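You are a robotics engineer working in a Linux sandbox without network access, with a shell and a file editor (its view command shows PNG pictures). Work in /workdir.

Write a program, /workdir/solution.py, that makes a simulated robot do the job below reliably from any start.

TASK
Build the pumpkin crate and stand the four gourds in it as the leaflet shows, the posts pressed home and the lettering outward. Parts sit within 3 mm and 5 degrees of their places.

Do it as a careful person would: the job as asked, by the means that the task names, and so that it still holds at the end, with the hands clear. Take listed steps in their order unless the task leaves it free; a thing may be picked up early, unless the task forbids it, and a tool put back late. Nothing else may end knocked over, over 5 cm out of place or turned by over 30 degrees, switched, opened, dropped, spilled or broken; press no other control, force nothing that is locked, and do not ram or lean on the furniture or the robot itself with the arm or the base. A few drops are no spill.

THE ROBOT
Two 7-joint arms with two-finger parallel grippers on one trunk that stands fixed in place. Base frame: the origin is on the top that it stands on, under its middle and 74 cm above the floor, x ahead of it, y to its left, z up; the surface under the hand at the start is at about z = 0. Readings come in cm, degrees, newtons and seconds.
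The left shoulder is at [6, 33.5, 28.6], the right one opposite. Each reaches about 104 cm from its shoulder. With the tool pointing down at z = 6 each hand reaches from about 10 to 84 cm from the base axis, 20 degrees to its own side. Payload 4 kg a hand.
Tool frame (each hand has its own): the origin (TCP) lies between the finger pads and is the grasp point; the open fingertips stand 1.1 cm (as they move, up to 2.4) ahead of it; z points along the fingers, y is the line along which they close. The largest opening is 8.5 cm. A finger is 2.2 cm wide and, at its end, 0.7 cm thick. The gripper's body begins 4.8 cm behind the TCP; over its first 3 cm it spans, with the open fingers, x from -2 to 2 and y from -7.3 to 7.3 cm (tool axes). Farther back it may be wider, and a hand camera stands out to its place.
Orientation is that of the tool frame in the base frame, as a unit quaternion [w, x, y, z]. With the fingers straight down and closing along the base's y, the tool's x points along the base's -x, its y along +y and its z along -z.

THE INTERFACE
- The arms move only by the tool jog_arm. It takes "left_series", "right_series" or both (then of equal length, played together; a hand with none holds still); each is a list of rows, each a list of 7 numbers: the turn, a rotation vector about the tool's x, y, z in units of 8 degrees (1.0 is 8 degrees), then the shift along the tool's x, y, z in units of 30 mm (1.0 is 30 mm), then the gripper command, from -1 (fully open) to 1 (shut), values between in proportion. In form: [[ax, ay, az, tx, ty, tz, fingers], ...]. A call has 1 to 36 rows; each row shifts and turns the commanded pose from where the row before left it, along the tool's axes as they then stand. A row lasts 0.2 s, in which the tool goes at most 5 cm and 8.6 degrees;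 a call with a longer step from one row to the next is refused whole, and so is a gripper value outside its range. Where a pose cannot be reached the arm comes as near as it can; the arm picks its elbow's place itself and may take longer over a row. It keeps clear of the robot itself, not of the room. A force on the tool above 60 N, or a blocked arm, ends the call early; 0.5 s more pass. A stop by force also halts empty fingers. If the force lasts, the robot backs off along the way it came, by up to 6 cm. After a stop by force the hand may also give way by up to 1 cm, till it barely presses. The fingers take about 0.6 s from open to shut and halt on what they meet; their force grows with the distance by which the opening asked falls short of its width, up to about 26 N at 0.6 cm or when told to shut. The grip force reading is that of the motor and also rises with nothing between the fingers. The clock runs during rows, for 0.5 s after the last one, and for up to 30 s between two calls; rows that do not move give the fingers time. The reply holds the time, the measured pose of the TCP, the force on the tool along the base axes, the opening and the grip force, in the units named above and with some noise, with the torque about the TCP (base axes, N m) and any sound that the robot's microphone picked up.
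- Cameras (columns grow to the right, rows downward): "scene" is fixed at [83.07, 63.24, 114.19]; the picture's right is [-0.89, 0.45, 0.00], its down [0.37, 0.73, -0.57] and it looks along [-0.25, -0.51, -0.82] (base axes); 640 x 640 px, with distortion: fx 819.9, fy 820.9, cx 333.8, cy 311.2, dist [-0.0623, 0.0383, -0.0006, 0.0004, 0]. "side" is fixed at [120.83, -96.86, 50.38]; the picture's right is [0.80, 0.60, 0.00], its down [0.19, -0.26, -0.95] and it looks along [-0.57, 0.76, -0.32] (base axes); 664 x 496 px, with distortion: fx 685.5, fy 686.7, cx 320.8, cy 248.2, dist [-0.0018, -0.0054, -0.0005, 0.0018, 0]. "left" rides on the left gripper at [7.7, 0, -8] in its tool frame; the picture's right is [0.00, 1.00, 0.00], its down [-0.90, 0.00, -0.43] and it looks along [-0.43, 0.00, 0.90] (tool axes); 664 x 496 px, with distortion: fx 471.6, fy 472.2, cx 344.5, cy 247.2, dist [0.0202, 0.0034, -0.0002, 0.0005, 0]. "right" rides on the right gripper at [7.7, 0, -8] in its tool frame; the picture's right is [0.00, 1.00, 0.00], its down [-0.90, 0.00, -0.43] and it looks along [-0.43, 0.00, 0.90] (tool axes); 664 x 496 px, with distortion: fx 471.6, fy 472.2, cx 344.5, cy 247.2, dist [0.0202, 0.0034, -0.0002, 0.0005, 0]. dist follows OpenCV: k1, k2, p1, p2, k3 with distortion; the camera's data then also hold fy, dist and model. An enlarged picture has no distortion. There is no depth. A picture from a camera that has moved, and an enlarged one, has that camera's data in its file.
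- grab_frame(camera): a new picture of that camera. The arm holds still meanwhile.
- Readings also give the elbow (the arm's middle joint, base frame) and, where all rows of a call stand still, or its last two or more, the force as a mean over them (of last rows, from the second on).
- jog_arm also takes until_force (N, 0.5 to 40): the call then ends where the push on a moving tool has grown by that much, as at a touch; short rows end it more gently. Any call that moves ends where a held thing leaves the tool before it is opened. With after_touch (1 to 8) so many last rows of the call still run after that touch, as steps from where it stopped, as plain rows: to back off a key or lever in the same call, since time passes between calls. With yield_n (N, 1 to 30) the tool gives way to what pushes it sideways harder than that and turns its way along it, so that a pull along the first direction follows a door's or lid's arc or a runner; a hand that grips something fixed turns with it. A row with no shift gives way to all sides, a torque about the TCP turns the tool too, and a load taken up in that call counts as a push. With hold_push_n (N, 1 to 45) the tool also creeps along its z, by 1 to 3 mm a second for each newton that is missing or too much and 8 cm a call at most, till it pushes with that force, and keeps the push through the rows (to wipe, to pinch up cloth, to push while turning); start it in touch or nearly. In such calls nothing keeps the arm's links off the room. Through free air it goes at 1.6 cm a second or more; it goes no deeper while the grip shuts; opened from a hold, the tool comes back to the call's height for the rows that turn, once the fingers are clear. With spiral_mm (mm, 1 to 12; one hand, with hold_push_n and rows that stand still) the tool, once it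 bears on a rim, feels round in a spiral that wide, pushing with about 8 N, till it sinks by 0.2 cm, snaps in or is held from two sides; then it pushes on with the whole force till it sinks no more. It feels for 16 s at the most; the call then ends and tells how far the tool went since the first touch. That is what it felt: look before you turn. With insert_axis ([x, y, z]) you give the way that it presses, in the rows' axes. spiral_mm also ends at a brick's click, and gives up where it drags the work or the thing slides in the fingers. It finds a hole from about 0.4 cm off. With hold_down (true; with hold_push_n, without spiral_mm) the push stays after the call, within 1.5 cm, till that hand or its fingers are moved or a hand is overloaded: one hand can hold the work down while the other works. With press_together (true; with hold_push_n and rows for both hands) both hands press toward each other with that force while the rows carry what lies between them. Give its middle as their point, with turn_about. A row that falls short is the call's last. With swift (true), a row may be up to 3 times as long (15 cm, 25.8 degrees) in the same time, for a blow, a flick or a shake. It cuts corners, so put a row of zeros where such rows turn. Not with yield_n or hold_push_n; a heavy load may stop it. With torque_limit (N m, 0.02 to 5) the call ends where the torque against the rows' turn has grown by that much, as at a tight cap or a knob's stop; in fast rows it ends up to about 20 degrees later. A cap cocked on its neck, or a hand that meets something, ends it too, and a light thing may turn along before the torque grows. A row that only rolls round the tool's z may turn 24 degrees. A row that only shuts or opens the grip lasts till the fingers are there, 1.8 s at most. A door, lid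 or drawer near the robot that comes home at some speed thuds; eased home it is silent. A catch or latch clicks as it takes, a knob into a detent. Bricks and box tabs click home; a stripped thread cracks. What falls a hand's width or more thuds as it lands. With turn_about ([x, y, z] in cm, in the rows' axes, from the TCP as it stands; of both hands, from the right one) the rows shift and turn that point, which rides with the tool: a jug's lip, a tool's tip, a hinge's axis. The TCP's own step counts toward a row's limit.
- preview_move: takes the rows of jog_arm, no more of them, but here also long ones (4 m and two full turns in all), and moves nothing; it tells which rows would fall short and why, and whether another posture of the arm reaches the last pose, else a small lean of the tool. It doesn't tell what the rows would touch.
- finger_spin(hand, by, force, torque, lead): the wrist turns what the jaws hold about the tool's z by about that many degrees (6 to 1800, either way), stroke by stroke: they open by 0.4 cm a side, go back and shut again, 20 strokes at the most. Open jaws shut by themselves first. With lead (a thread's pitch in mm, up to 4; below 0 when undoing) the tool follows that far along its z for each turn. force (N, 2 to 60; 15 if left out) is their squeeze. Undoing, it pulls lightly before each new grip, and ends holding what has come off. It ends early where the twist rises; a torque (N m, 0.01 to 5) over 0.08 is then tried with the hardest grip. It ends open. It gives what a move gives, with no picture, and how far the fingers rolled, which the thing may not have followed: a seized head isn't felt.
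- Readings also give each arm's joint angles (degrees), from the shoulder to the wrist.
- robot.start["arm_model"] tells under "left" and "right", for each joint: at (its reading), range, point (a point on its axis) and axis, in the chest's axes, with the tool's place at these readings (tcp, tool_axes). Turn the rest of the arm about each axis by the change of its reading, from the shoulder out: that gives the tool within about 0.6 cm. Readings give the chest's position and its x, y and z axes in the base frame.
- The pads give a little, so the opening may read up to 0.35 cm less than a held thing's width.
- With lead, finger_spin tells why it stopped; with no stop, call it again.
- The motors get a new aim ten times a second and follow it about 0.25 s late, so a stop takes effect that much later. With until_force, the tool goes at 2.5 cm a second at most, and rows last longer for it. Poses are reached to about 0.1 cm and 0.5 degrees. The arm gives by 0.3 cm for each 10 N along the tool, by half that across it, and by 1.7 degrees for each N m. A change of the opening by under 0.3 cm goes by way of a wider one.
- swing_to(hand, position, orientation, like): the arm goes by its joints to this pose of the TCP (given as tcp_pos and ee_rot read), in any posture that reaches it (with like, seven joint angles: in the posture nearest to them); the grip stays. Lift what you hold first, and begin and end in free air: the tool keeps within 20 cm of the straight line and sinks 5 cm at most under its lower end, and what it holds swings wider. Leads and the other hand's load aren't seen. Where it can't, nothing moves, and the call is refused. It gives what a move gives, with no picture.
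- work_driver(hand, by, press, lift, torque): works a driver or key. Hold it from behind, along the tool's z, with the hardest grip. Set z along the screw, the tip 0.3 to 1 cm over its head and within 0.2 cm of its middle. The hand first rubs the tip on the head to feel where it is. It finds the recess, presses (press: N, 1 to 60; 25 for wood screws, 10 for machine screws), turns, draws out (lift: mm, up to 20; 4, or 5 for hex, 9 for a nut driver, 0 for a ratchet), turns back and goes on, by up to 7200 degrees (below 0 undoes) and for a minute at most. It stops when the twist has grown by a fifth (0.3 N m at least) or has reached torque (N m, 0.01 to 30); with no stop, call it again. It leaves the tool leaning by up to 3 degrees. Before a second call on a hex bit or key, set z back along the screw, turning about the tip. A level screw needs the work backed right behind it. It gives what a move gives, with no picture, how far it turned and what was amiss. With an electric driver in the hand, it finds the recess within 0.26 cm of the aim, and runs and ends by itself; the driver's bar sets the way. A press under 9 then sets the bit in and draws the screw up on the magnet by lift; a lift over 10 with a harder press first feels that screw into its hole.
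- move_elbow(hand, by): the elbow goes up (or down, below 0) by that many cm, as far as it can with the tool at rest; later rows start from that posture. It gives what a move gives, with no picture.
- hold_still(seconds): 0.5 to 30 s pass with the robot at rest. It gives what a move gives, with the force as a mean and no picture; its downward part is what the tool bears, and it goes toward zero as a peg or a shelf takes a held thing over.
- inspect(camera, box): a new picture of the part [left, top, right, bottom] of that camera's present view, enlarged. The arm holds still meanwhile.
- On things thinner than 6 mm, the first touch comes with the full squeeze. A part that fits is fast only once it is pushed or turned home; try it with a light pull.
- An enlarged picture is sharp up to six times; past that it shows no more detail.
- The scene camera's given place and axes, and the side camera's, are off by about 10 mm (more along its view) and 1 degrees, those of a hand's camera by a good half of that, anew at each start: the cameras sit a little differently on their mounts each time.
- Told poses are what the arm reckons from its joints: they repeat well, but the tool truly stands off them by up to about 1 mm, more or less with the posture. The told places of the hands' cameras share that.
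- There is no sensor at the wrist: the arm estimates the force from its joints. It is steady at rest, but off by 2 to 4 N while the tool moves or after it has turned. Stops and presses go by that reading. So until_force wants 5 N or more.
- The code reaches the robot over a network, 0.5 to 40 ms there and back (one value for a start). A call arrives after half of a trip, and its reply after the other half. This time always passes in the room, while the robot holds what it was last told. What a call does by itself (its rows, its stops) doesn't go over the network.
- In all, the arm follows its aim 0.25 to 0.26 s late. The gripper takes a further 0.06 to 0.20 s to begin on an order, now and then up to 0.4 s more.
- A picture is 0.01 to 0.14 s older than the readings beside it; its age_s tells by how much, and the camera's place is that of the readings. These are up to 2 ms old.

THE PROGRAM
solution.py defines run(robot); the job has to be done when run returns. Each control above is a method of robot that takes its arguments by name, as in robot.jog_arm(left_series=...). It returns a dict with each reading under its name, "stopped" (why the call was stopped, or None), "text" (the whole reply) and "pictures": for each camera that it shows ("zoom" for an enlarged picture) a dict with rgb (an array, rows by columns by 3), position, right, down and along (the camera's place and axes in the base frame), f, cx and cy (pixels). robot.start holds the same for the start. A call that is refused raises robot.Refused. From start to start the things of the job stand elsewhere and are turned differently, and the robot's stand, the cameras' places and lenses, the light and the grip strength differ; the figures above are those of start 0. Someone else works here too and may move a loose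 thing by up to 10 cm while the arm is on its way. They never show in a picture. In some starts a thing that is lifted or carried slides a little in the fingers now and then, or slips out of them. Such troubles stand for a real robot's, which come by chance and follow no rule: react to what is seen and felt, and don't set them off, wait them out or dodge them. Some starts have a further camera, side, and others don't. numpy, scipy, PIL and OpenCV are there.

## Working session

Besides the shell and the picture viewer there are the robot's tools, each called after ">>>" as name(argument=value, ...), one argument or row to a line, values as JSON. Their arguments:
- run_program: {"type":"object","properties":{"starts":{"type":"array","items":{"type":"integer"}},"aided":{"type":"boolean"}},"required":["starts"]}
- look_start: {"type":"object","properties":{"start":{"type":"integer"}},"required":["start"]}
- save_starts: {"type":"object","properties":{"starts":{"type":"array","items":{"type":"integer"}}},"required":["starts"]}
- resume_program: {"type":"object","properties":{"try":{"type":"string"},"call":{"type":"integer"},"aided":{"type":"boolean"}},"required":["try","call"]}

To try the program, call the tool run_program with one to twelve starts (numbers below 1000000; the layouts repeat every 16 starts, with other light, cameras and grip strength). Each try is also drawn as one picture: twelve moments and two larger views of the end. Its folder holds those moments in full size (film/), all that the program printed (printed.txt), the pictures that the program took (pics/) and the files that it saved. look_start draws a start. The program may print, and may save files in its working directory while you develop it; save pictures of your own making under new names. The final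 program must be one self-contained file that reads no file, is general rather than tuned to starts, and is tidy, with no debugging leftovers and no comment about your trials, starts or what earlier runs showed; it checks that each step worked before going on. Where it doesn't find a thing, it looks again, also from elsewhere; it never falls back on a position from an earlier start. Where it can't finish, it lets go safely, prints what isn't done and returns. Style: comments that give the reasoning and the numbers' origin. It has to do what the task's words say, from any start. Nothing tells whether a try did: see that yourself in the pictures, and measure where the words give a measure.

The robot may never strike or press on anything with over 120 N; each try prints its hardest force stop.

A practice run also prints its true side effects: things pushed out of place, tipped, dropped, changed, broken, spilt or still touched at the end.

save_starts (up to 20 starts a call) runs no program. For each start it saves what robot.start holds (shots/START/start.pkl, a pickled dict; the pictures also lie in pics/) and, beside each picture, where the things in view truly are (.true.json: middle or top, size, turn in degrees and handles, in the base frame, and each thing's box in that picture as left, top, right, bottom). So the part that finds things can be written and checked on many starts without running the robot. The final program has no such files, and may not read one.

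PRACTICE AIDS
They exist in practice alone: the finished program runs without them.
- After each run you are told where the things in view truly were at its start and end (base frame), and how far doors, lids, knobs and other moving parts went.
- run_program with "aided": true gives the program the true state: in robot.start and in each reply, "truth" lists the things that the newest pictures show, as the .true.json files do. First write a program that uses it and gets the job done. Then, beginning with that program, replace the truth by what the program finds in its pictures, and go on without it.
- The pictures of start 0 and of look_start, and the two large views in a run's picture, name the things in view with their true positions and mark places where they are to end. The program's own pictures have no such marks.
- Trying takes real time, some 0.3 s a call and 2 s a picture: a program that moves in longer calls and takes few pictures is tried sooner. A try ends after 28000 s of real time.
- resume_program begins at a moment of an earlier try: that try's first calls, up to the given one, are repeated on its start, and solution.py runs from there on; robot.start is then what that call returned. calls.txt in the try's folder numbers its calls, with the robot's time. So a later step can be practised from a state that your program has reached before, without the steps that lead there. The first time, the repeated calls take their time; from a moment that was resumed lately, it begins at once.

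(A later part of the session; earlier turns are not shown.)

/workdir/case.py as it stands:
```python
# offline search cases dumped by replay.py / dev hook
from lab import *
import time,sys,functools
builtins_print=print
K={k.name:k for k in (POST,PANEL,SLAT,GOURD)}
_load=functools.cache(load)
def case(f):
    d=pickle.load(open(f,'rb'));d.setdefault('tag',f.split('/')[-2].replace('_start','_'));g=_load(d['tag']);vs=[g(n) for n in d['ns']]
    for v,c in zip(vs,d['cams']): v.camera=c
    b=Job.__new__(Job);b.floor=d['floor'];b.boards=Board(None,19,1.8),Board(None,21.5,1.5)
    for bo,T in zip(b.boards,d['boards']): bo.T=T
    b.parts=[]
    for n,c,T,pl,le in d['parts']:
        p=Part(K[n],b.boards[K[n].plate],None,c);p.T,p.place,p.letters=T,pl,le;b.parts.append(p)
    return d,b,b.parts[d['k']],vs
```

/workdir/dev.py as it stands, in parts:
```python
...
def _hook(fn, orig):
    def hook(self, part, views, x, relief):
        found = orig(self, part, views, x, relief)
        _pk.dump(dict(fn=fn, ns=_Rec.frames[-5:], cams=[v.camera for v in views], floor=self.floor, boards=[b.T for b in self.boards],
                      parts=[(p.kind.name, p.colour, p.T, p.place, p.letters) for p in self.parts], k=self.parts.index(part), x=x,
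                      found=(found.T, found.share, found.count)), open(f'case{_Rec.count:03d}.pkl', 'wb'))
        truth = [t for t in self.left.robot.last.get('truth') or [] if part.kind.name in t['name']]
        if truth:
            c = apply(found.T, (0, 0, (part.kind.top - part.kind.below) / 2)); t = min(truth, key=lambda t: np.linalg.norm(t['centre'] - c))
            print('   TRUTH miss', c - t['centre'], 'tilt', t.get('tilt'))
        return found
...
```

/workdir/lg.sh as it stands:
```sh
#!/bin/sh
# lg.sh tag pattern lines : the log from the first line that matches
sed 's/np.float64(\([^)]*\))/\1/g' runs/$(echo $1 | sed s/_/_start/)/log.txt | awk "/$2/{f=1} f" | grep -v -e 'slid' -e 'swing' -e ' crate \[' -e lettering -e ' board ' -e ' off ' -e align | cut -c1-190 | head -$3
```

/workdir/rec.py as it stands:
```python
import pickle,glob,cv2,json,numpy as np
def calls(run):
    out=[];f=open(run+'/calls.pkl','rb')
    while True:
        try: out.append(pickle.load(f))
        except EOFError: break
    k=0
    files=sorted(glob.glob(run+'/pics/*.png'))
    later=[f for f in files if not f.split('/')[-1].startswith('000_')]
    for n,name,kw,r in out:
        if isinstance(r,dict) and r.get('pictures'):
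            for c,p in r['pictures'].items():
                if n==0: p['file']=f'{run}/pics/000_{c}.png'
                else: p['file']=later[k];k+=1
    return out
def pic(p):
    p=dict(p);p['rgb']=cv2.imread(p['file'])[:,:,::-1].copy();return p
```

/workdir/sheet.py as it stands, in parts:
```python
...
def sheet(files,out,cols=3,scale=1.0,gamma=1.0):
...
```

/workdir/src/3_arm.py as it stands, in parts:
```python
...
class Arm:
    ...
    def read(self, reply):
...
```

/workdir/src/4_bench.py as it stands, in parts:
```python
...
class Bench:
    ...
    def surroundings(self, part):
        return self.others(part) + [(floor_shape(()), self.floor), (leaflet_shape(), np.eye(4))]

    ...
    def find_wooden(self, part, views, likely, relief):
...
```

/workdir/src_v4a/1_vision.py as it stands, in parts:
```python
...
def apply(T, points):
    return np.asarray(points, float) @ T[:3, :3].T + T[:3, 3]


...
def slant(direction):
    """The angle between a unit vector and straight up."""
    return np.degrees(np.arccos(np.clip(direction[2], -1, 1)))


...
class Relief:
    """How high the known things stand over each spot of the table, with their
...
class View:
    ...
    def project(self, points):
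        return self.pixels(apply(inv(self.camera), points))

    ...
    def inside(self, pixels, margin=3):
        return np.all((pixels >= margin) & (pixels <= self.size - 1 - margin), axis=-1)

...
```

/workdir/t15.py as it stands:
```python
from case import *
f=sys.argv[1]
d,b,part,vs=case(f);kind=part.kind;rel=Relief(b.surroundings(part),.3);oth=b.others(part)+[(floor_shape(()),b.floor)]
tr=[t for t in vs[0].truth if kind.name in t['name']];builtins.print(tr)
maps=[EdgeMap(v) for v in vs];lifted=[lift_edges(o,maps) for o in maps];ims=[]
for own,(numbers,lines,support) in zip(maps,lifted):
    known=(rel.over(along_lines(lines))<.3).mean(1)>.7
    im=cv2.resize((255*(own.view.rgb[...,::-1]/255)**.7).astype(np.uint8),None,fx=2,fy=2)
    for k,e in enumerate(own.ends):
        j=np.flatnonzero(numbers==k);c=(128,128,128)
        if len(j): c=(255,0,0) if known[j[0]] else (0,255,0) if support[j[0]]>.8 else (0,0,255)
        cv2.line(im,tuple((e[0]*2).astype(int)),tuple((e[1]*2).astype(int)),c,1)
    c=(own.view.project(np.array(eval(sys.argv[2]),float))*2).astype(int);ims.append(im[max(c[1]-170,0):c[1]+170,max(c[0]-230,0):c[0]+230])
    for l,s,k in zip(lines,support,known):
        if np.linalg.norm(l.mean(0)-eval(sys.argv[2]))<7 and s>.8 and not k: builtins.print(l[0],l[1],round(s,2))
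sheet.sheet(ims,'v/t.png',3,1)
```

```bash
cd /workdir; sed -i 's/ns=_Rec.frames\[-5:\]/ns=_Rec.frames[-len(views):]/' dev.py; python - <<'E'
import re
s=open('case.py').read()
s=s.replace("vs=[g(n) for n in d['ns']]","vs=[g(n) for n in d['ns'][-len(d['cams']):]]")
open('case.py','w').write(s)
E
./lg.sh 016_6 'DROPPED' 200 | tail -70; ls runs/016_start6/case*; cat lab.py
```

```text
[357] Setback: the end panel was not found
[378]    TRUTH miss [  3.11 -13.65  -1.68] tilt 11
[378]    LOCATE end panel [ 37.34 -13.47  13.67] at [ 40.41 -27.75   2.12] tilt 128 0.38 171
[389]    TRUTH miss [ 17.55 -16.22   0.2 ] tilt 11
[389]    LOCATE end panel [ 42 -32   0] at [ 54.85 -30.32   4.  ] tilt 45 0.54 173
[401]    TRUTH miss [ 22.97 -14.94  -0.2 ] tilt 11
[401]    LOCATE end panel [ 58 -10   0] at [ 60.27 -29.04   3.6 ] tilt 51 0.22 119
[412]    TRUTH miss [-0.9  -1.23 -3.27] tilt 0
[412]    LOCATE end panel [42 12  0] at [40.2   7.07  1.53] tilt 79 0.38 101
[424]    TRUTH miss [ 20.32 -21.4   -3.14] tilt 11
[424]    LOCATE end panel [ 58 -32   0] at [ 57.62 -35.5    0.66] tilt 95 0.0 0
[435]    TRUTH miss [11.56 29.11 -0.91] tilt 0
[435]    LOCATE end panel [58 12  0] at [52.66 37.41  3.89] tilt 58 0.35 105
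[435] Setback: the end panel was not found
[456]    TRUTH miss [  3.15 -11.33  -1.5 ] tilt 11
[456]    LOCATE end panel [ 37.34 -13.47  13.67] at [ 40.45 -25.43   2.3 ] tilt 119 0.0 0
[467]    TRUTH miss [ 13.22 -12.99  -1.98] tilt 11
[467]    LOCATE end panel [ 42 -32   0] at [ 50.52 -27.09   1.82] tilt 97 0.45 163
[479]    TRUTH miss [ 6.07 -7.34 -2.14] tilt 0
[479]    LOCATE end panel [ 58 -10   0] at [47.17  0.96  2.66] tilt 92 0.46 132
[490]    TRUTH miss [ 7.04 -4.9  -5.35] tilt 0
[490]    LOCATE end panel [42 12  0] at [48.14  3.4  -0.55] tilt 101 0.0 0
[502]    TRUTH miss [ -4.28 -14.14  -1.73] tilt 11
[502]    LOCATE end panel [ 58 -32   0] at [ 33.02 -28.24   2.07] tilt 20 0.29 64
[513]    TRUTH miss [ 5.97 -6.17 -1.38] tilt 0
[513]    LOCATE end panel [58 12  0] at [47.07  2.13  3.42] tilt 89 0.46 212
[513] Setback: the end panel was not found
[534]    TRUTH miss [  8.16 -12.83  -1.02] tilt 11
[534]    LOCATE end panel [ 37.34 -13.47  13.67] at [ 45.46 -26.93   2.78] tilt 64 0.45 239
[545]    TRUTH miss [ -2.33 -13.82  -1.05] tilt 11
[545]    LOCATE end panel [ 42 -32   0] at [ 34.97 -27.92   2.75] tilt 36 0.29 190
[557]    TRUTH miss [ 18.09 -14.22  -1.63] tilt 11
[557]    LOCATE end panel [ 58 -10   0] at [ 55.39 -28.32   2.17] tilt 129 0.45 186
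[568]    TRUTH miss [ 7.01 -4.21 -5.05] tilt 0
[568]    LOCATE end panel [42 12  0] at [48.11  4.09 -0.25] tilt 94 0.88 131
[578]    TRUTH miss [ 1.01 10.93 -2.21] tilt 11
[578]    LOCATE end panel [48.11  4.09 -0.25] at [38.31 -3.17  1.59] tilt 92 0.45 131
[590]    TRUTH miss [ -4.26 -14.15  -0.97] tilt 11
[590]    LOCATE end panel [ 58 -32   0] at [ 33.04 -28.25   2.83] tilt 12 0.27 64
[601]    TRUTH miss [ 0.4  -0.72  0.63] tilt 0
[601]    LOCATE end panel [58 12  0] at [41.5   7.58  5.43] tilt 163 0.0 0
[601] Setback: the end panel was not found
[622]    TRUTH miss [  7.94 -19.39  -1.4 ] tilt 11
[622]    LOCATE end panel [ 37.34 -13.47  13.67] at [ 45.24 -33.49   2.4 ] tilt 90 0.65 170
[633]    TRUTH miss [ 23.18 -18.11   2.72] tilt 11
[633]    LOCATE end panel [ 45.24 -33.49   2.4 ] at [ 60.48 -32.21   6.52] tilt 69 0.67 156
[645]    TRUTH miss [  9.36 -19.67  -0.87] tilt 11
[645]    LOCATE end panel [ 60.48 -32.21   6.52] at [ 46.66 -33.77   2.93] tilt 87 0.44 236
[657]    TRUTH miss [ 23.45 -18.74   2.34] tilt 11
[657]    LOCATE end panel [ 58 -10   0] at [ 60.75 -32.84   6.14] tilt 74 0.43 126
[668]    TRUTH miss [ 6.89 -8.12 -4.82] tilt 0
[668]    LOCATE end panel [42 12  0] at [47.99  0.18 -0.02] tilt 94 0.0 0
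[679]    TRUTH miss [  6.31 -10.81  -2.54] tilt 0
[679]    LOCATE end panel [58 12  0] at [47.41 -2.51  2.26] tilt 87 0.42 144
[679] Setback: the end panel was not found
[700]    TRUTH miss [  8.35 -12.99  -2.08] tilt 11
[700]    LOCATE end panel [ 37.34 -13.47  13.67] at [ 45.65 -27.09   1.72] tilt 93 0.0 0
[711]    TRUTH miss [ 17.61 -18.96  -0.17] tilt 11
[711]    LOCATE end panel [ 42 -32   0] at [ 54.91 -33.06   3.63] tilt 53 0.0 0
[723]    TRUTH miss [ 5.1  -4.59 -2.63] tilt 0
[723]    LOCATE end panel [ 58 -10   0] at [46.2   3.71  2.17] tilt 75 0.42 62
[734]    TRUTH miss [-1.2  -1.15 -3.71] tilt 0
[734]    LOCATE end panel [42 12  0] at [39.9   7.15  1.09] tilt 77 0.4 107
[746]    TRUTH miss [  4.69 -22.99  -2.93] tilt 11
[746]    LOCATE end panel [ 58 -32   0] at [ 41.99 -37.09   0.87] tilt 87 0.0 0
[757]    TRUTH miss [ 5.71 -3.36 -2.84] tilt 0
[757]    LOCATE end panel [58 12  0] at [46.81  4.94  1.96] tilt 106 0.41 126
[757] Setback: the end panel was not found
[757] Not done: the end panel could not be put in. Not in place: end panel, slat, slat, teal slat, teal slat, orange gourd, orange gourd, green gourd, green gourd.
[763] real time 2989
runs/016_start6/case135.pkl
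runs/016_start6/case147.pkl
runs/016_start6/case159.pkl
runs/016_start6/case170.pkl
runs/016_start6/case181.pkl
runs/016_start6/case191.pkl
runs/016_start6/case284.pkl
runs/016_start6/case297.pkl
runs/016_start6/case311.pkl
runs/016_start6/case323.pkl
runs/016_start6/case334.pkl
runs/016_start6/case346.pkl
runs/016_start6/case357.pkl
runs/016_start6/case378.pkl
runs/016_start6/case389.pkl
runs/016_start6/case401.pkl
runs/016_start6/case412.pkl
runs/016_start6/case424.pkl
runs/016_start6/case435.pkl
runs/016_start6/case456.pkl
runs/016_start6/case467.pkl
runs/016_start6/case479.pkl
runs/016_start6/case490.pkl
runs/016_start6/case502.pkl
runs/016_start6/case513.pkl
runs/016_start6/case534.pkl
runs/016_start6/case545.pkl
runs/016_start6/case557.pkl
runs/016_start6/case568.pkl
runs/016_start6/case578.pkl
runs/016_start6/case590.pkl
runs/016_start6/case601.pkl
runs/016_start6/case622.pkl
runs/016_start6/case633.pkl
runs/016_start6/case645.pkl
runs/016_start6/case657.pkl
runs/016_start6/case668.pkl
runs/016_start6/case679.pkl
runs/016_start6/case700.pkl
runs/016_start6/case711.pkl
runs/016_start6/case723.pkl
runs/016_start6/case734.pkl
runs/016_start6/case746.pkl
runs/016_start6/case757.pkl
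# offline access to a dev run: views with calibration from the log
import rec,re,glob,pickle,sheet,dbg,builtins
exec(''.join(open(f).read() for f in sorted(glob.glob('/workdir/src/[0-9]_*.py'))))
np.set_printoptions(precision=2,suppress=True,linewidth=170)
def tool(r,s):
    w,x,y,z=r[s+'_ee_rot'];T=pose(r[s+'_tcp_pos']);T[:3,:3]=Rotation.from_quat([x,y,z,w]).as_matrix();return T
def load(tag):
    run='/workdir/runs/'+tag.replace('_','_start');C=rec.calls(run)
    cal=[twist(np.array(m.split(),float)) for m in re.findall(r'cal \[([-\d. ]+)\] \[',open(run+'/log.txt').read())]
    fix=dict(zip(('left','right'),cal));V={}
    for n,name,kw,r in C:
        if not isinstance(r,dict): continue
        if 'left_tcp_pos' in r: last=r
        if name=='grab_frame' and kw['camera'] in fix:
            V[n]=(kw['camera'],r,last)
    def get(n):
        s,r,last=V[n];v=View(rec.pic(r['pictures'][s]));v.tool=v.told@inv(MOUNT);v.tool[:3,3]=last[s+'_tcp_pos']
        v.told=v.tool@MOUNT;v.camera=v.told@fix[s];v.in_front=[(finger_shape(last[s+'_grip_width']),v.tool)];v.truth=r.get('truth');v.last=last;return v
    get.ns=sorted(V);get.C=C
    return get
```

```bash
cd /workdir; python t15.py runs/016_start6/case284.pkl '(37.3,-14.1,3.8)' 2>&1 | cut -c1-600
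```

```text
[{'name': 'crate end panel', 'centre': [41.1, 8.3, 4.8], 'size': [10.4, 0.6, 6.0], 'yaw': -171.0, 'tilt': 0, 'foot_top_z': [1.8, 7.8]}, {'name': 'crate end panel', 'centre': [37.3, -14.1, 3.8], 'size': [10.4, 0.6, 6.0], 'yaw': 114.0, 'tilt': 11, 'foot_top_z': [0.0, 7.7]}]
[ 38.34 -14.92   6.58] [ 37.83 -13.71   6.66] 2.09
[ 38.79 -19.44   2.8 ] [ 37.62 -18.14   0.33] 1.58
[ 37.51 -14.54   6.22] [ 38.85 -17.71   7.81] 1.66
[35.2  -9.28  6.4 ] [ 36.86 -13.69   7.14] 1.31
[ 36.88 -11.7    6.11] [ 36.25 -10.2    5.86] 1.31
[ 38.03 -16.07   4.19] [ 36.28 -11.85   2.88] 1.9
[35.08 -9.72  2.74] [34.61 -8.25  3.64] 1.86
[ 35.71 -11.52   0.41] [ 36.86 -14.46   1.43] 1.32
[ 36.85 -14.56   2.01] [ 37.83 -16.76   2.36] 1.04
[37.08 -7.12  7.4 ] [37.4  -9.45  7.21] 1.51
[ 42.17 -12.8    4.03] [41.92 -8.27  2.86] 1.29
[37.59 -9.86  8.32] [37.32 -7.73  8.37] 1.62
[ 38.87 -16.18   3.47] [ 36.76 -11.28   2.47] 1.28
[ 40.88 -16.2    7.57] [ 42.98 -16.17   8.15] 1.58
[ 36.7  -12.8    3.77] [ 38.2  -16.49   4.16] 2.05
[ 39.19 -16.2    7.03] [ 40.97 -16.17   7.54] 1.28
[ 41.97 -16.46   6.81] [ 39.29 -16.5    6.08] 1.43
[ 36.85 -13.67   7.14] [ 35.95 -11.26   6.74] 1.24
[ 39.36 -20.11   3.96] [ 37.32 -17.68  -0.18] 0.84
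[ 41.6  -12.42   3.47] [41.51 -9.37  3.46] 1.16
[ 33.06 -16.48   6.02] [ 33.18 -12.28   5.69] 1.02
[38.16 -7.69  7.96] [ 38.23 -10.11   7.97] 1.24
[ 32.98 -12.36   6.31] [ 32.95 -16.49   6.88] 0.84
[ 36.37 -10.42   5.98] [35.79 -9.07  5.72] 1.55
[35.68 -9.49  4.82] [ 36.65 -11.68   5.31] 1.4
[ 37.93 -15.51   7.06] [ 38.6  -17.12   7.61] 2.04
[ 38.78 -19.5    2.68] [ 38.07 -18.59   1.32] 2.01
[ 36.03 -11.59   6.32] [ 36.77 -13.47   6.93] 1.35
[ 37.73 -15.34   4.04] [ 36.43 -12.14   3.7 ] 2.09
[ 35.74 -11.59   0.44] [ 36.85 -14.43   1.42] 1.35
[37.16 -8.    7.13] [ 37.5  -10.19   7.16] 1.45
[ 37.99 -14.18   3.02] [ 38.56 -15.67   3.04] 2.51
[37.37 -8.08  8.36] [37.57 -9.65  8.33] 1.63
[36.87 -7.25  5.97] [37.14 -9.06  5.97] 1.93
[ 37.68 -13.6    2.63] [ 39.17 -16.86   3.64] 1.77
[ 39.84 -10.17   8.58] [ 39.04 -10.73  10.13] 0.89
[ 36.67 -11.11   6.11] [35.99 -9.55  5.81] 1.54
[ 37.61 -14.83   6.48] [ 38.12 -16.08   7.21] 1.86
[ 38.86 -19.61   2.85] [ 37.82 -18.27   0.84] 1.72
[ 37.96 -15.93   3.97] [ 37.42 -14.58   3.95] 2.58
[ 40.26 -16.26   5.77] [ 45.95 -16.1    7.35] 1.47
[34.66 -8.08  3.63] [35.3  -9.39  2.22] 1.29
[ 35.6  -14.15   5.62] [ 34.83 -11.11   2.99] 1.24
[ 42.79 -12.41   2.52] [42.18 -7.91  2.45] 1.27
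[41.92 -8.05  2.96] [ 42.07 -11.43   3.56] 1.57
[ 41.75 -10.38   6.84] [41.79 -9.03  6.52] 1.37
[ 36.03 -13.13  10.88] [ 35.75 -12.07   9.93] 1.43
[ 33.12 -12.7    5.87] [ 33.04 -15.56   6.08] 1.31
[ 41.81 -12.05   5.68] [ 41.72 -10.54   5.41] 1.14
```

View /workdir/v/t.png

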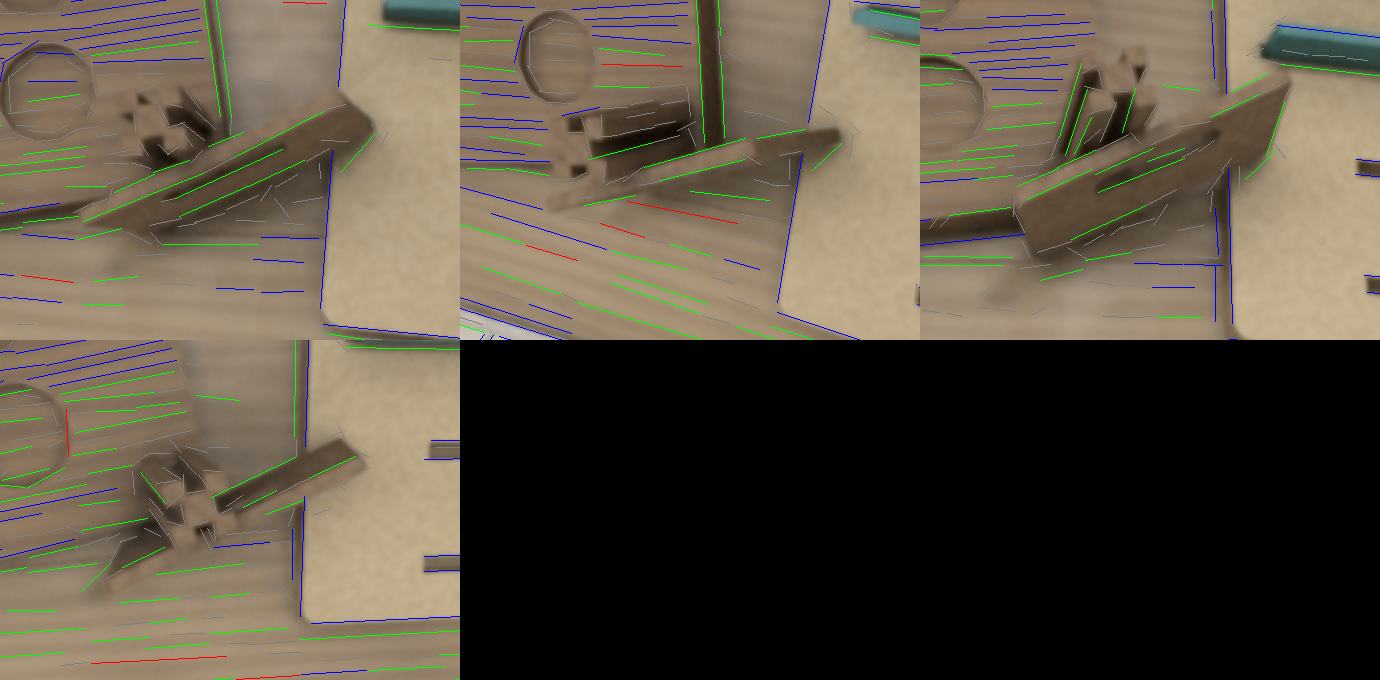

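```bash
cd /workdir; ls cases | tr '\n' ' '; echo; for r in runs/01[3-6]_*; do echo $r $(ls $r/case*.pkl 2>/dev/null | wc -l); done; grep -h LOCATE runs/016_start[457]/log.txt runs/015*/log.txt | cut -c1-140 | awk '$(NF-1)>0.6' | head -70
```

```text
014_0_258.pkl 014_0_268.pkl 014_0_279.pkl 014_0_290.pkl 014_0_302.pkl 014_0_322.pkl 014_0_333.pkl 014_0_344.pkl 014_0_355.pkl 014_0_366.pkl 014_0_376.pkl 014_0_396.pkl 014_0_452.pkl 014_3_294.pkl 014_3_327.pkl 014_3_337.pkl 014_3_348.pkl 014_3_379.pkl 014_3_438.pkl 
runs/013_start0 0
runs/014_start0 0
runs/014_start1 0
runs/014_start2 0
runs/014_start3 0
runs/015_start4 19
runs/015_start5 11
runs/015_start6 12
runs/015_start7 11
runs/016_start4 19
runs/016_start5 11
runs/016_start6 44
runs/016_start7 6
[72]    LOCATE post [45.07 -5.14 13.41] at [45.04 -5.19  5.35] tilt 0 0.89 602
[259]    LOCATE end panel [58 12  0] at [53.12 -9.35  3.08] tilt 1 0.84 338
[271]    LOCATE end panel [53.12 -9.35  3.08] at [53.1  -9.34  3.03] tilt 1 0.83 391
[332]    LOCATE end panel [ 36.4  -26.17   4.56] at [ 36.44 -26.16   4.56] tilt 1 0.9 474
[408]    LOCATE slat [48.06 -4.65 12.1 ] at [51.53 -6.34  2.36] tilt 175 0.9 514
[444]    LOCATE slat [ 61.37 -25.64   3.07] at [ 61.43 -25.55   3.06] tilt 2 0.75 590
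[676]    LOCATE green gourd [45.36 44.38  3.47] at [45.35 44.5   3.41] tilt 5 0.61 146
[723]    LOCATE orange gourd [50.  18.   5.2] at [48.52 17.22  2.23] tilt 85 0.66 150
[744]    LOCATE orange gourd [48.52 17.22  2.23] at [48.54 17.27  2.15] tilt 88 0.64 141
[765]    LOCATE orange gourd [48.54 17.27  2.15] at [48.56 17.29  2.18] tilt 87 0.64 142
[786]    LOCATE orange gourd [48.56 17.29  2.18] at [48.56 17.27  2.11] tilt 87 0.67 149
[807]    LOCATE orange gourd [48.56 17.27  2.11] at [48.55 17.3   2.12] tilt 87 0.65 144
[828]    LOCATE orange gourd [48.55 17.3   2.12] at [48.55 17.28  2.17] tilt 86 0.67 149
[70]    LOCATE post [ 50.59 -10.31  16.85] at [59.91 -4.52  1.11] tilt 90 0.82 715
[81]    LOCATE post [59.91 -4.52  1.11] at [59.9  -4.5   1.06] tilt 90 0.81 698
[121]    LOCATE post [51.61 39.26  4.67] at [51.62 39.28  4.57] tilt 0 0.92 908
[239]    LOCATE end panel [ 43.62 -29.79  13.67] at [ 43.57 -29.73   3.48] tilt 0 0.84 262
[276]    LOCATE end panel [ 45.02 -29.79   4.48] at [ 45.   -29.79   4.48] tilt 0 0.88 632
[418]    LOCATE slat [ 57.65 -15.03  12.1 ] at [ 56.41 -16.32   1.57] tilt 91 0.88 486
[448]    LOCATE slat [ 56.41 -16.32   1.57] at [56.82 -9.21  1.06] tilt 89 0.85 637
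[510]    LOCATE slat [ 60.07 -28.66   3.  ] at [ 60.07 -28.66   3.  ] tilt 1 0.92 710
[75]    LOCATE post [ 46.68 -13.     9.75] at [ 48.06 -17.01   1.06] tilt 90 0.78 645
[96]    LOCATE post [ 48.06 -17.01   1.06] at [ 48.04 -17.     1.07] tilt 90 0.82 579
[117]    LOCATE post [ 48.04 -17.     1.07] at [ 48.03 -17.     1.1 ] tilt 90 0.79 560
[138]    LOCATE post [ 48.03 -17.     1.1 ] at [ 48.02 -17.01   1.08] tilt 90 0.84 592
[159]    LOCATE post [ 48.02 -17.01   1.08] at [ 48.03 -17.01   1.08] tilt 90 0.8 582
[180]    LOCATE post [ 48.03 -17.01   1.08] at [ 48.04 -17.     1.06] tilt 90 0.8 569
[74]    LOCATE post [45.   -5.16 13.34] at [47.37 -9.9   1.18] tilt 90 0.9 600
[111]    LOCATE post [45.37 44.46  4.59] at [45.4  44.48  4.63] tilt 0 0.89 864
[288]    LOCATE end panel [ 34.88 -26.21   0.5 ] at [ 47.02 -26.59   2.98] tilt 125 0.65 360
[434]    LOCATE end panel [39.14  4.62  1.8 ] at [52.29 -9.56  2.94] tilt 179 0.84 397
[444]    LOCATE end panel [52.29 -9.56  2.94] at [52.26 -9.59  2.9 ] tilt 180 0.78 513
[472]    LOCATE end panel [52.26 -9.59  2.9 ] at [52.33 -9.54  3.09] tilt 180 0.79 511
[501]    LOCATE end panel [52.33 -9.54  3.09] at [52.33 -9.54  3.11] tilt 180 0.78 501
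[528]    LOCATE end panel [52.33 -9.54  3.11] at [52.29 -9.55  3.02] tilt 180 0.81 531
[70]    LOCATE post [ 50.64 -10.45  16.91] at [57.84 -2.46  1.14] tilt 89 0.76 527
[81]    LOCATE post [57.84 -2.46  1.14] at [57.84 -2.46  1.02] tilt 90 0.79 534
[120]    LOCATE post [51.51 41.17  1.29] at [51.67 41.2   1.  ] tilt 90 0.82 718
[157]    LOCATE post [51.61 39.09  4.65] at [51.57 39.16  4.54] tilt 0 0.92 774
[271]    LOCATE end panel [ 43.67 -29.78  13.72] at [ 43.61 -30.39   4.  ] tilt 6 0.88 609
[307]    LOCATE end panel [ 45.01 -29.76   4.49] at [ 45.02 -29.72   4.53] tilt 0 0.83 556
[444]    LOCATE slat [ 57.71 -14.94  12.22] at [ 57.83 -16.64   2.79] tilt 172 0.84 673
[479]    LOCATE slat [ 60.14 -28.57   2.96] at [ 60.16 -28.57   2.92] tilt 0 0.89 776
[143]    LOCATE post [56.67 31.3   1.8 ] at [55.28 13.3   4.6 ] tilt 180 0.92 963
[73]    LOCATE post [ 46.76 -13.03  13.33] at [ 52.26 -16.9    1.1 ] tilt 90 0.78 552
[109]    LOCATE post [52.4  40.71  1.61] at [52.24 40.69  1.01] tilt 90 0.75 665
[145]    LOCATE post [53.22 38.83  4.64] at [53.21 38.89  4.54] tilt 0 0.86 908
[288]    LOCATE end panel [49.6   6.91  4.8 ] at [49.97  7.63  4.94] tilt 15 0.79 336
[318]    LOCATE end panel [49.97  7.63  4.94] at [49.49  6.83  4.96] tilt 167 0.88 346
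[362]    LOCATE end panel [ 29.48 -19.96   6.32] at [ 23.44 -18.93  14.78] tilt 34 0.92 243
[384]    LOCATE end panel [ 23.44 -18.93  14.78] at [ 23.56 -18.9   14.88] tilt 31 0.87 238
[404]    LOCATE end panel [ 23.56 -18.9   14.88] at [ 23.48 -18.9   14.8 ] tilt 32 0.9 239
[426]    LOCATE end panel [ 23.48 -18.9   14.8 ] at [ 23.41 -18.93  14.74] tilt 34 0.89 238
[448]    LOCATE end panel [ 23.41 -18.93  14.74] at [ 23.3  -18.96  15.  ] tilt 33 0.94 242
```

```bash
cd /workdir; cat > bench.py <<'E'
# python bench.py [files]: run the wooden finder on recorded searches, with the truth where there is one
from case import *
import glob,multiprocessing as mp,os
print=lambda *a:None
def truth_of(b,part,vs):
    kind=part.kind;T=[t for v in vs for t in (v.truth or []) if kind.name in t['name'] and 'board' not in t['name']]
    oth=[apply(p.T,p.kind.middle) for p in b.parts if p is not part and p.kind is kind]
    T=[t for t in T if min(np.linalg.norm(np.array(t['centre'])-o) for o in oth)>1.3]
    return T[0] if T else None
def one(f):
    try: d,b,part,vs=case(f)
    except Exception as e: return f+' ERR '+str(e)
    if d['fn']!='find_wooden': return None
    kind=part.kind;rel=Relief(b.surroundings(part),.3);t=time.time();tr=truth_of(b,part,vs)
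    r=b.find_wooden(part,vs,d['x'],rel);c=apply(r.T,kind.middle)
    nv=sum(v.inside(v.project(np.array(tr['centre'],float)),20) for v in vs) if tr else -1
    miss=np.linalg.norm(c-tr['centre']) if tr else np.linalg.norm(c-apply(d['found'][0],kind.middle))
    return f"{f[-25:]:25s} {str(part):10s} views {nv}/{len(vs)} {'T' if tr else '?'} miss {miss:5.1f} tilt {slant(r.T[:3,2]):3.0f} {r.share:.2f} {r.count:4d} {time.time()-t:3.0f}s"
if __name__=='__main__':
    with mp.Pool(2,maxtasksperchild=6) as p:
        for s in p.imap(one,sys.argv[1:]):
            if s: builtins.print(s,flush=True)
E
grep -l . /dev/null; export OMP_NUM_THREADS=1; time python bench.py runs/015*/case*.pkl runs/016_start[457]/case*.pkl runs/016_start6/case{1,2,3}*.pkl > v/bench0.txt; cat v/bench0.txt
```

```text
Still running in the background as job /tmp/bash_jobs.1000/3dae26679c06 (pid 6273).
```

```bash
cd /workdir; cat v/bench0.txt | sed 's/.*01\([56]\)_start/\1_/'; cat /tmp/bash_jobs.1000/3dae26679c06/stderr
```

```text
5_4/case074.pkl post       views 5/5 T miss   0.6 tilt  90 0.90  600  17s
5_4/case111.pkl post       views 5/5 T miss   0.6 tilt   0 0.89  864   4s
5_4/case265.pkl end panel  views 5/5 T miss  12.3 tilt  83 0.54  178  17s
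5_4/case277.pkl end panel  views 5/5 T miss  23.0 tilt  54 0.46  185  17s
5_4/case288.pkl end panel  views 5/5 T miss  17.8 tilt 125 0.65  360  18s
5_4/case298.pkl end panel  views 5/5 T miss  13.0 tilt 100 0.00    0  19s
5_4/case308.pkl end panel  views 5/5 T miss  20.9 tilt  96 0.45  214  22s
5_4/case338.pkl end panel  views 5/5 T miss  24.0 tilt   1 0.41  186  17s
5_4/case350.pkl end panel  views 5/5 T miss  13.3 tilt  63 0.49  324  17s
5_4/case361.pkl end panel  views 5/5 T miss  13.5 tilt  60 0.53  324  19s
5_4/case372.pkl end panel  views 5/5 T miss  22.8 tilt  88 0.53  286  21s
5_4/case402.pkl end panel  views 5/5 T miss  24.1 tilt   1 0.38  202  14s
5_4/case413.pkl end panel  views 5/5 T miss  13.4 tilt  63 0.50  340  14s
5_4/case423.pkl end panel  views 5/5 T miss  13.4 tilt  64 0.49  283  14s
5_4/case434.pkl end panel  views 5/5 T miss   0.1 tilt 179 0.84  397  16s
5_4/case444.pkl end panel  views 5/5 T miss   0.1 tilt 180 0.78  513  18s
5_4/case472.pkl end panel  views 5/5 T miss   0.1 tilt 180 0.79  511  13s
5_4/case501.pkl end panel  views 5/5 T miss   0.1 tilt 180 0.78  501  14s
5_4/case528.pkl end panel  views 5/5 T miss   0.1 tilt 180 0.81  531   5s
5_5/case070.pkl post       views 5/5 T miss   0.5 tilt  89 0.76  527  16s
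5_5/case081.pkl post       views 5/5 T miss   0.5 tilt  90 0.79  534  15s
5_5/case120.pkl post       views 5/5 T miss   0.7 tilt  90 0.82  718   4s
5_5/case157.pkl post       views 5/5 T miss   0.5 tilt   0 0.92  774   4s
5_5/case271.pkl end panel  views 5/5 T miss   0.0 tilt   6 0.88  609  18s
5_5/case307.pkl end panel  views 5/5 T miss   0.0 tilt   0 0.83  556   5s
5_5/case444.pkl slat       views 5/5 T miss   0.1 tilt 172 0.84  673  27s
5_5/case479.pkl slat       views 5/5 T miss   0.1 tilt   0 0.89  776   6s
5_6/case132.pkl post       views 5/5 T miss  19.3 tilt  81 0.33  309  12s
5_6/case143.pkl post       views 5/5 T miss   0.6 tilt 180 0.92  963  15s
5_6/case166.pkl post       views 5/5 T miss  12.0 tilt   3 0.18  223  14s
5_6/case177.pkl post       views 5/5 T miss  21.2 tilt  88 0.38  352  14s
5_6/case198.pkl post       views 5/5 T miss  18.5 tilt  93 0.39  339  14s
5_6/case209.pkl post       views 5/5 T miss  23.0 tilt  95 0.32  212  14s
5_6/case231.pkl post       views 5/5 T miss  19.9 tilt  86 0.35  319  13s
5_6/case242.pkl post       views 5/5 T miss  21.9 tilt  94 0.33  315  15s
5_6/case263.pkl post       views 5/5 T miss  22.5 tilt  90 0.41  246  14s
5_6/case274.pkl post       views 5/5 T miss  22.5 tilt  89 0.37  280  16s
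5_6/case295.pkl post       views 5/5 T miss  21.1 tilt  90 0.35  420  16s
5_6/case306.pkl post       views 5/5 T miss  14.5 tilt   2 0.15  180  14s
5_7/case073.pkl post       views 5/5 T miss   0.6 tilt  90 0.78  552  14s
5_7/case109.pkl post       views 5/5 T miss   0.7 tilt  90 0.75  665  17s
5_7/case145.pkl post       views 5/5 T miss   0.5 tilt   0 0.86  908   5s
5_7/case288.pkl end panel  views 5/5 T miss   0.7 tilt  15 0.79  336   5s
5_7/case318.pkl end panel  views 5/5 T miss   0.7 tilt 167 0.88  346  19s
5_7/case351.pkl end panel  views 5/5 T miss  19.1 tilt  89 0.56  331  17s
5_7/case362.pkl end panel  views 5/5 T miss  23.4 tilt  34 0.92  243  16s
5_7/case384.pkl end panel  views 5/5 T miss  23.4 tilt  31 0.87  238   5s
5_7/case404.pkl end panel  views 5/5 T miss  23.4 tilt  32 0.90  239   5s
5_7/case426.pkl end panel  views 5/5 T miss  23.4 tilt  34 0.89  238   5s
5_7/case448.pkl end panel  views 5/5 T miss  23.5 tilt  33 0.94  242   5s
6_4/case072.pkl post       views 4/4 T miss   0.7 tilt   0 0.89  602   4s
6_4/case212.pkl end panel  views 4/4 T miss  13.9 tilt 127 0.58  332  14s
6_4/case223.pkl end panel  views 2/4 T miss   7.0 tilt  72 0.00    0  11s
6_4/case235.pkl end panel  views 4/4 T miss  17.6 tilt 178 0.53  276  15s
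6_4/case248.pkl end panel  views 4/4 T miss  14.6 tilt 163 0.41  213  11s
6_4/case259.pkl end panel  views 4/5 T miss   0.1 tilt   1 0.84  338  17s
6_4/case271.pkl end panel  views 4/4 T miss   0.1 tilt   1 0.83  391   4s
6_4/case332.pkl end panel  views 4/4 T miss   0.2 tilt   1 0.90  474   4s
6_4/case408.pkl slat       views 4/4 T miss   0.2 tilt 175 0.90  514  21s
6_4/case444.pkl slat       views 5/5 T miss   0.2 tilt   2 0.75  590  25s
6_5/case070.pkl post       views 5/5 T miss   0.6 tilt  90 0.82  715  21s
6_5/case081.pkl post       views 5/5 T miss   0.6 tilt  90 0.81  698   5s
6_5/case121.pkl post       views 5/5 T miss   0.6 tilt   0 0.92  908   4s
6_5/case239.pkl end panel  views 3/3 T miss   0.1 tilt   0 0.84  262   3s
6_5/case276.pkl end panel  views 5/5 T miss   0.0 tilt   0 0.88  632   4s
6_5/case418.pkl slat       views 4/4 T miss   0.0 tilt  91 0.88  486  29s
6_5/case448.pkl slat       views 5/5 T miss   0.0 tilt  89 0.85  637  26s
6_5/case510.pkl slat       views 5/5 T miss   0.0 tilt   1 0.92  710   6s
6_7/case075.pkl post       views 5/5 T miss   0.6 tilt  90 0.78  645  24s
6_7/case096.pkl post       views 5/5 T miss   0.7 tilt  90 0.82  579   4s
6_7/case117.pkl post       views 5/5 T miss   0.7 tilt  90 0.79  560  18s
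6_7/case138.pkl post       views 5/5 T miss   0.7 tilt  90 0.84  592   4s
6_7/case159.pkl post       views 5/5 T miss   0.7 tilt  90 0.80  582  18s
6_7/case180.pkl post       views 5/5 T miss   0.7 tilt  90 0.80  569   4s
6_6/case135.pkl post       views 5/5 T miss  21.7 tilt  76 0.39  232  19s
6_6/case147.pkl post       views 4/4 T miss  14.9 tilt   4 0.19  163  11s
6_6/case159.pkl post       views 1/4 T miss  21.1 tilt   5 0.24  210  11s
6_6/case170.pkl post       views 5/5 T miss   9.3 tilt 172 0.51  193  12s
6_6/case181.pkl post       views 1/5 T miss   0.6 tilt   0 0.94  436  12s
6_6/case191.pkl post       views 5/5 T miss   0.6 tilt   0 0.88 1060   4s
6_6/case284.pkl end panel  views 4/4 T miss  13.8 tilt  86 0.00    0   9s
6_6/case297.pkl end panel  views 4/4 T miss  16.5 tilt  88 0.49  130   9s
6_6/case311.pkl end panel  views 5/5 T miss  23.7 tilt  43 0.52  168  16s
6_6/case323.pkl end panel  views 2/4 T miss  17.1 tilt 100 0.54   83  11s
6_6/case334.pkl end panel  views 0/4 T miss  21.6 tilt  76 0.31   92  12s
6_6/case346.pkl end panel  views 4/5 T miss  23.6 tilt  75 0.38  117  15s
6_6/case357.pkl end panel  views 1/5 T miss  19.1 tilt 115 0.36  203  15s
6_6/case378.pkl end panel  views 4/4 T miss  14.1 tilt 128 0.38  171  11s
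6_6/case389.pkl end panel  views 5/5 T miss  23.9 tilt  45 0.54  173  10s

real	9m46.339s
user	17m25.081s
sys	1m36.875s
```

```bash
cd /workdir; cat > t16.py <<'E'
# crops round the true place in each view of some cases
from bench import *
ims=[]
for f in sys.argv[1:]:
    d,b,part,vs=case(f);tr=truth_of(b,part,vs);builtins.print(f,tr['centre'],tr['yaw'],tr['tilt'],d['x'] if d['fn']=='find_gourd' else '')
    for v in (vs+vs)[:5]:
        im=np.pad((255*(v.rgb[...,::-1]/255)**.7).astype(np.uint8),((200,200),(200,200),(0,0)))
        c=np.clip(v.project(np.array(tr['centre'],float)),0,(663,495)).astype(int)+200
        ims.append(cv2.resize(im[c[1]-80:c[1]+80,c[0]-110:c[0]+110],None,fx=1.4,fy=1.4))
sheet.sheet(ims,'v/t.png',5,1)
E
python t16.py runs/015_start4/case265.pkl runs/015_start4/case298.pkl runs/015_start6/case132.pkl runs/015_start7/case351.pkl runs/016_start4/case212.pkl runs/016_start6/case170.pkl
```

```text
runs/015_start4/case265.pkl [52.3, -9.6, 3.0] -12.0 180 
runs/015_start4/case298.pkl [52.3, -9.6, 3.0] -12.0 180 
runs/015_start6/case132.pkl [55.3, 13.4, 4.0] 99.0 0 
runs/015_start7/case351.pkl [43.0, -31.7, 13.0] 92.0 24 
runs/016_start4/case212.pkl [53.0, -9.4, 3.0] -10.0 180 
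runs/016_start6/case170.pkl [55.4, 13.1, 4.0] 99.0 0 
```

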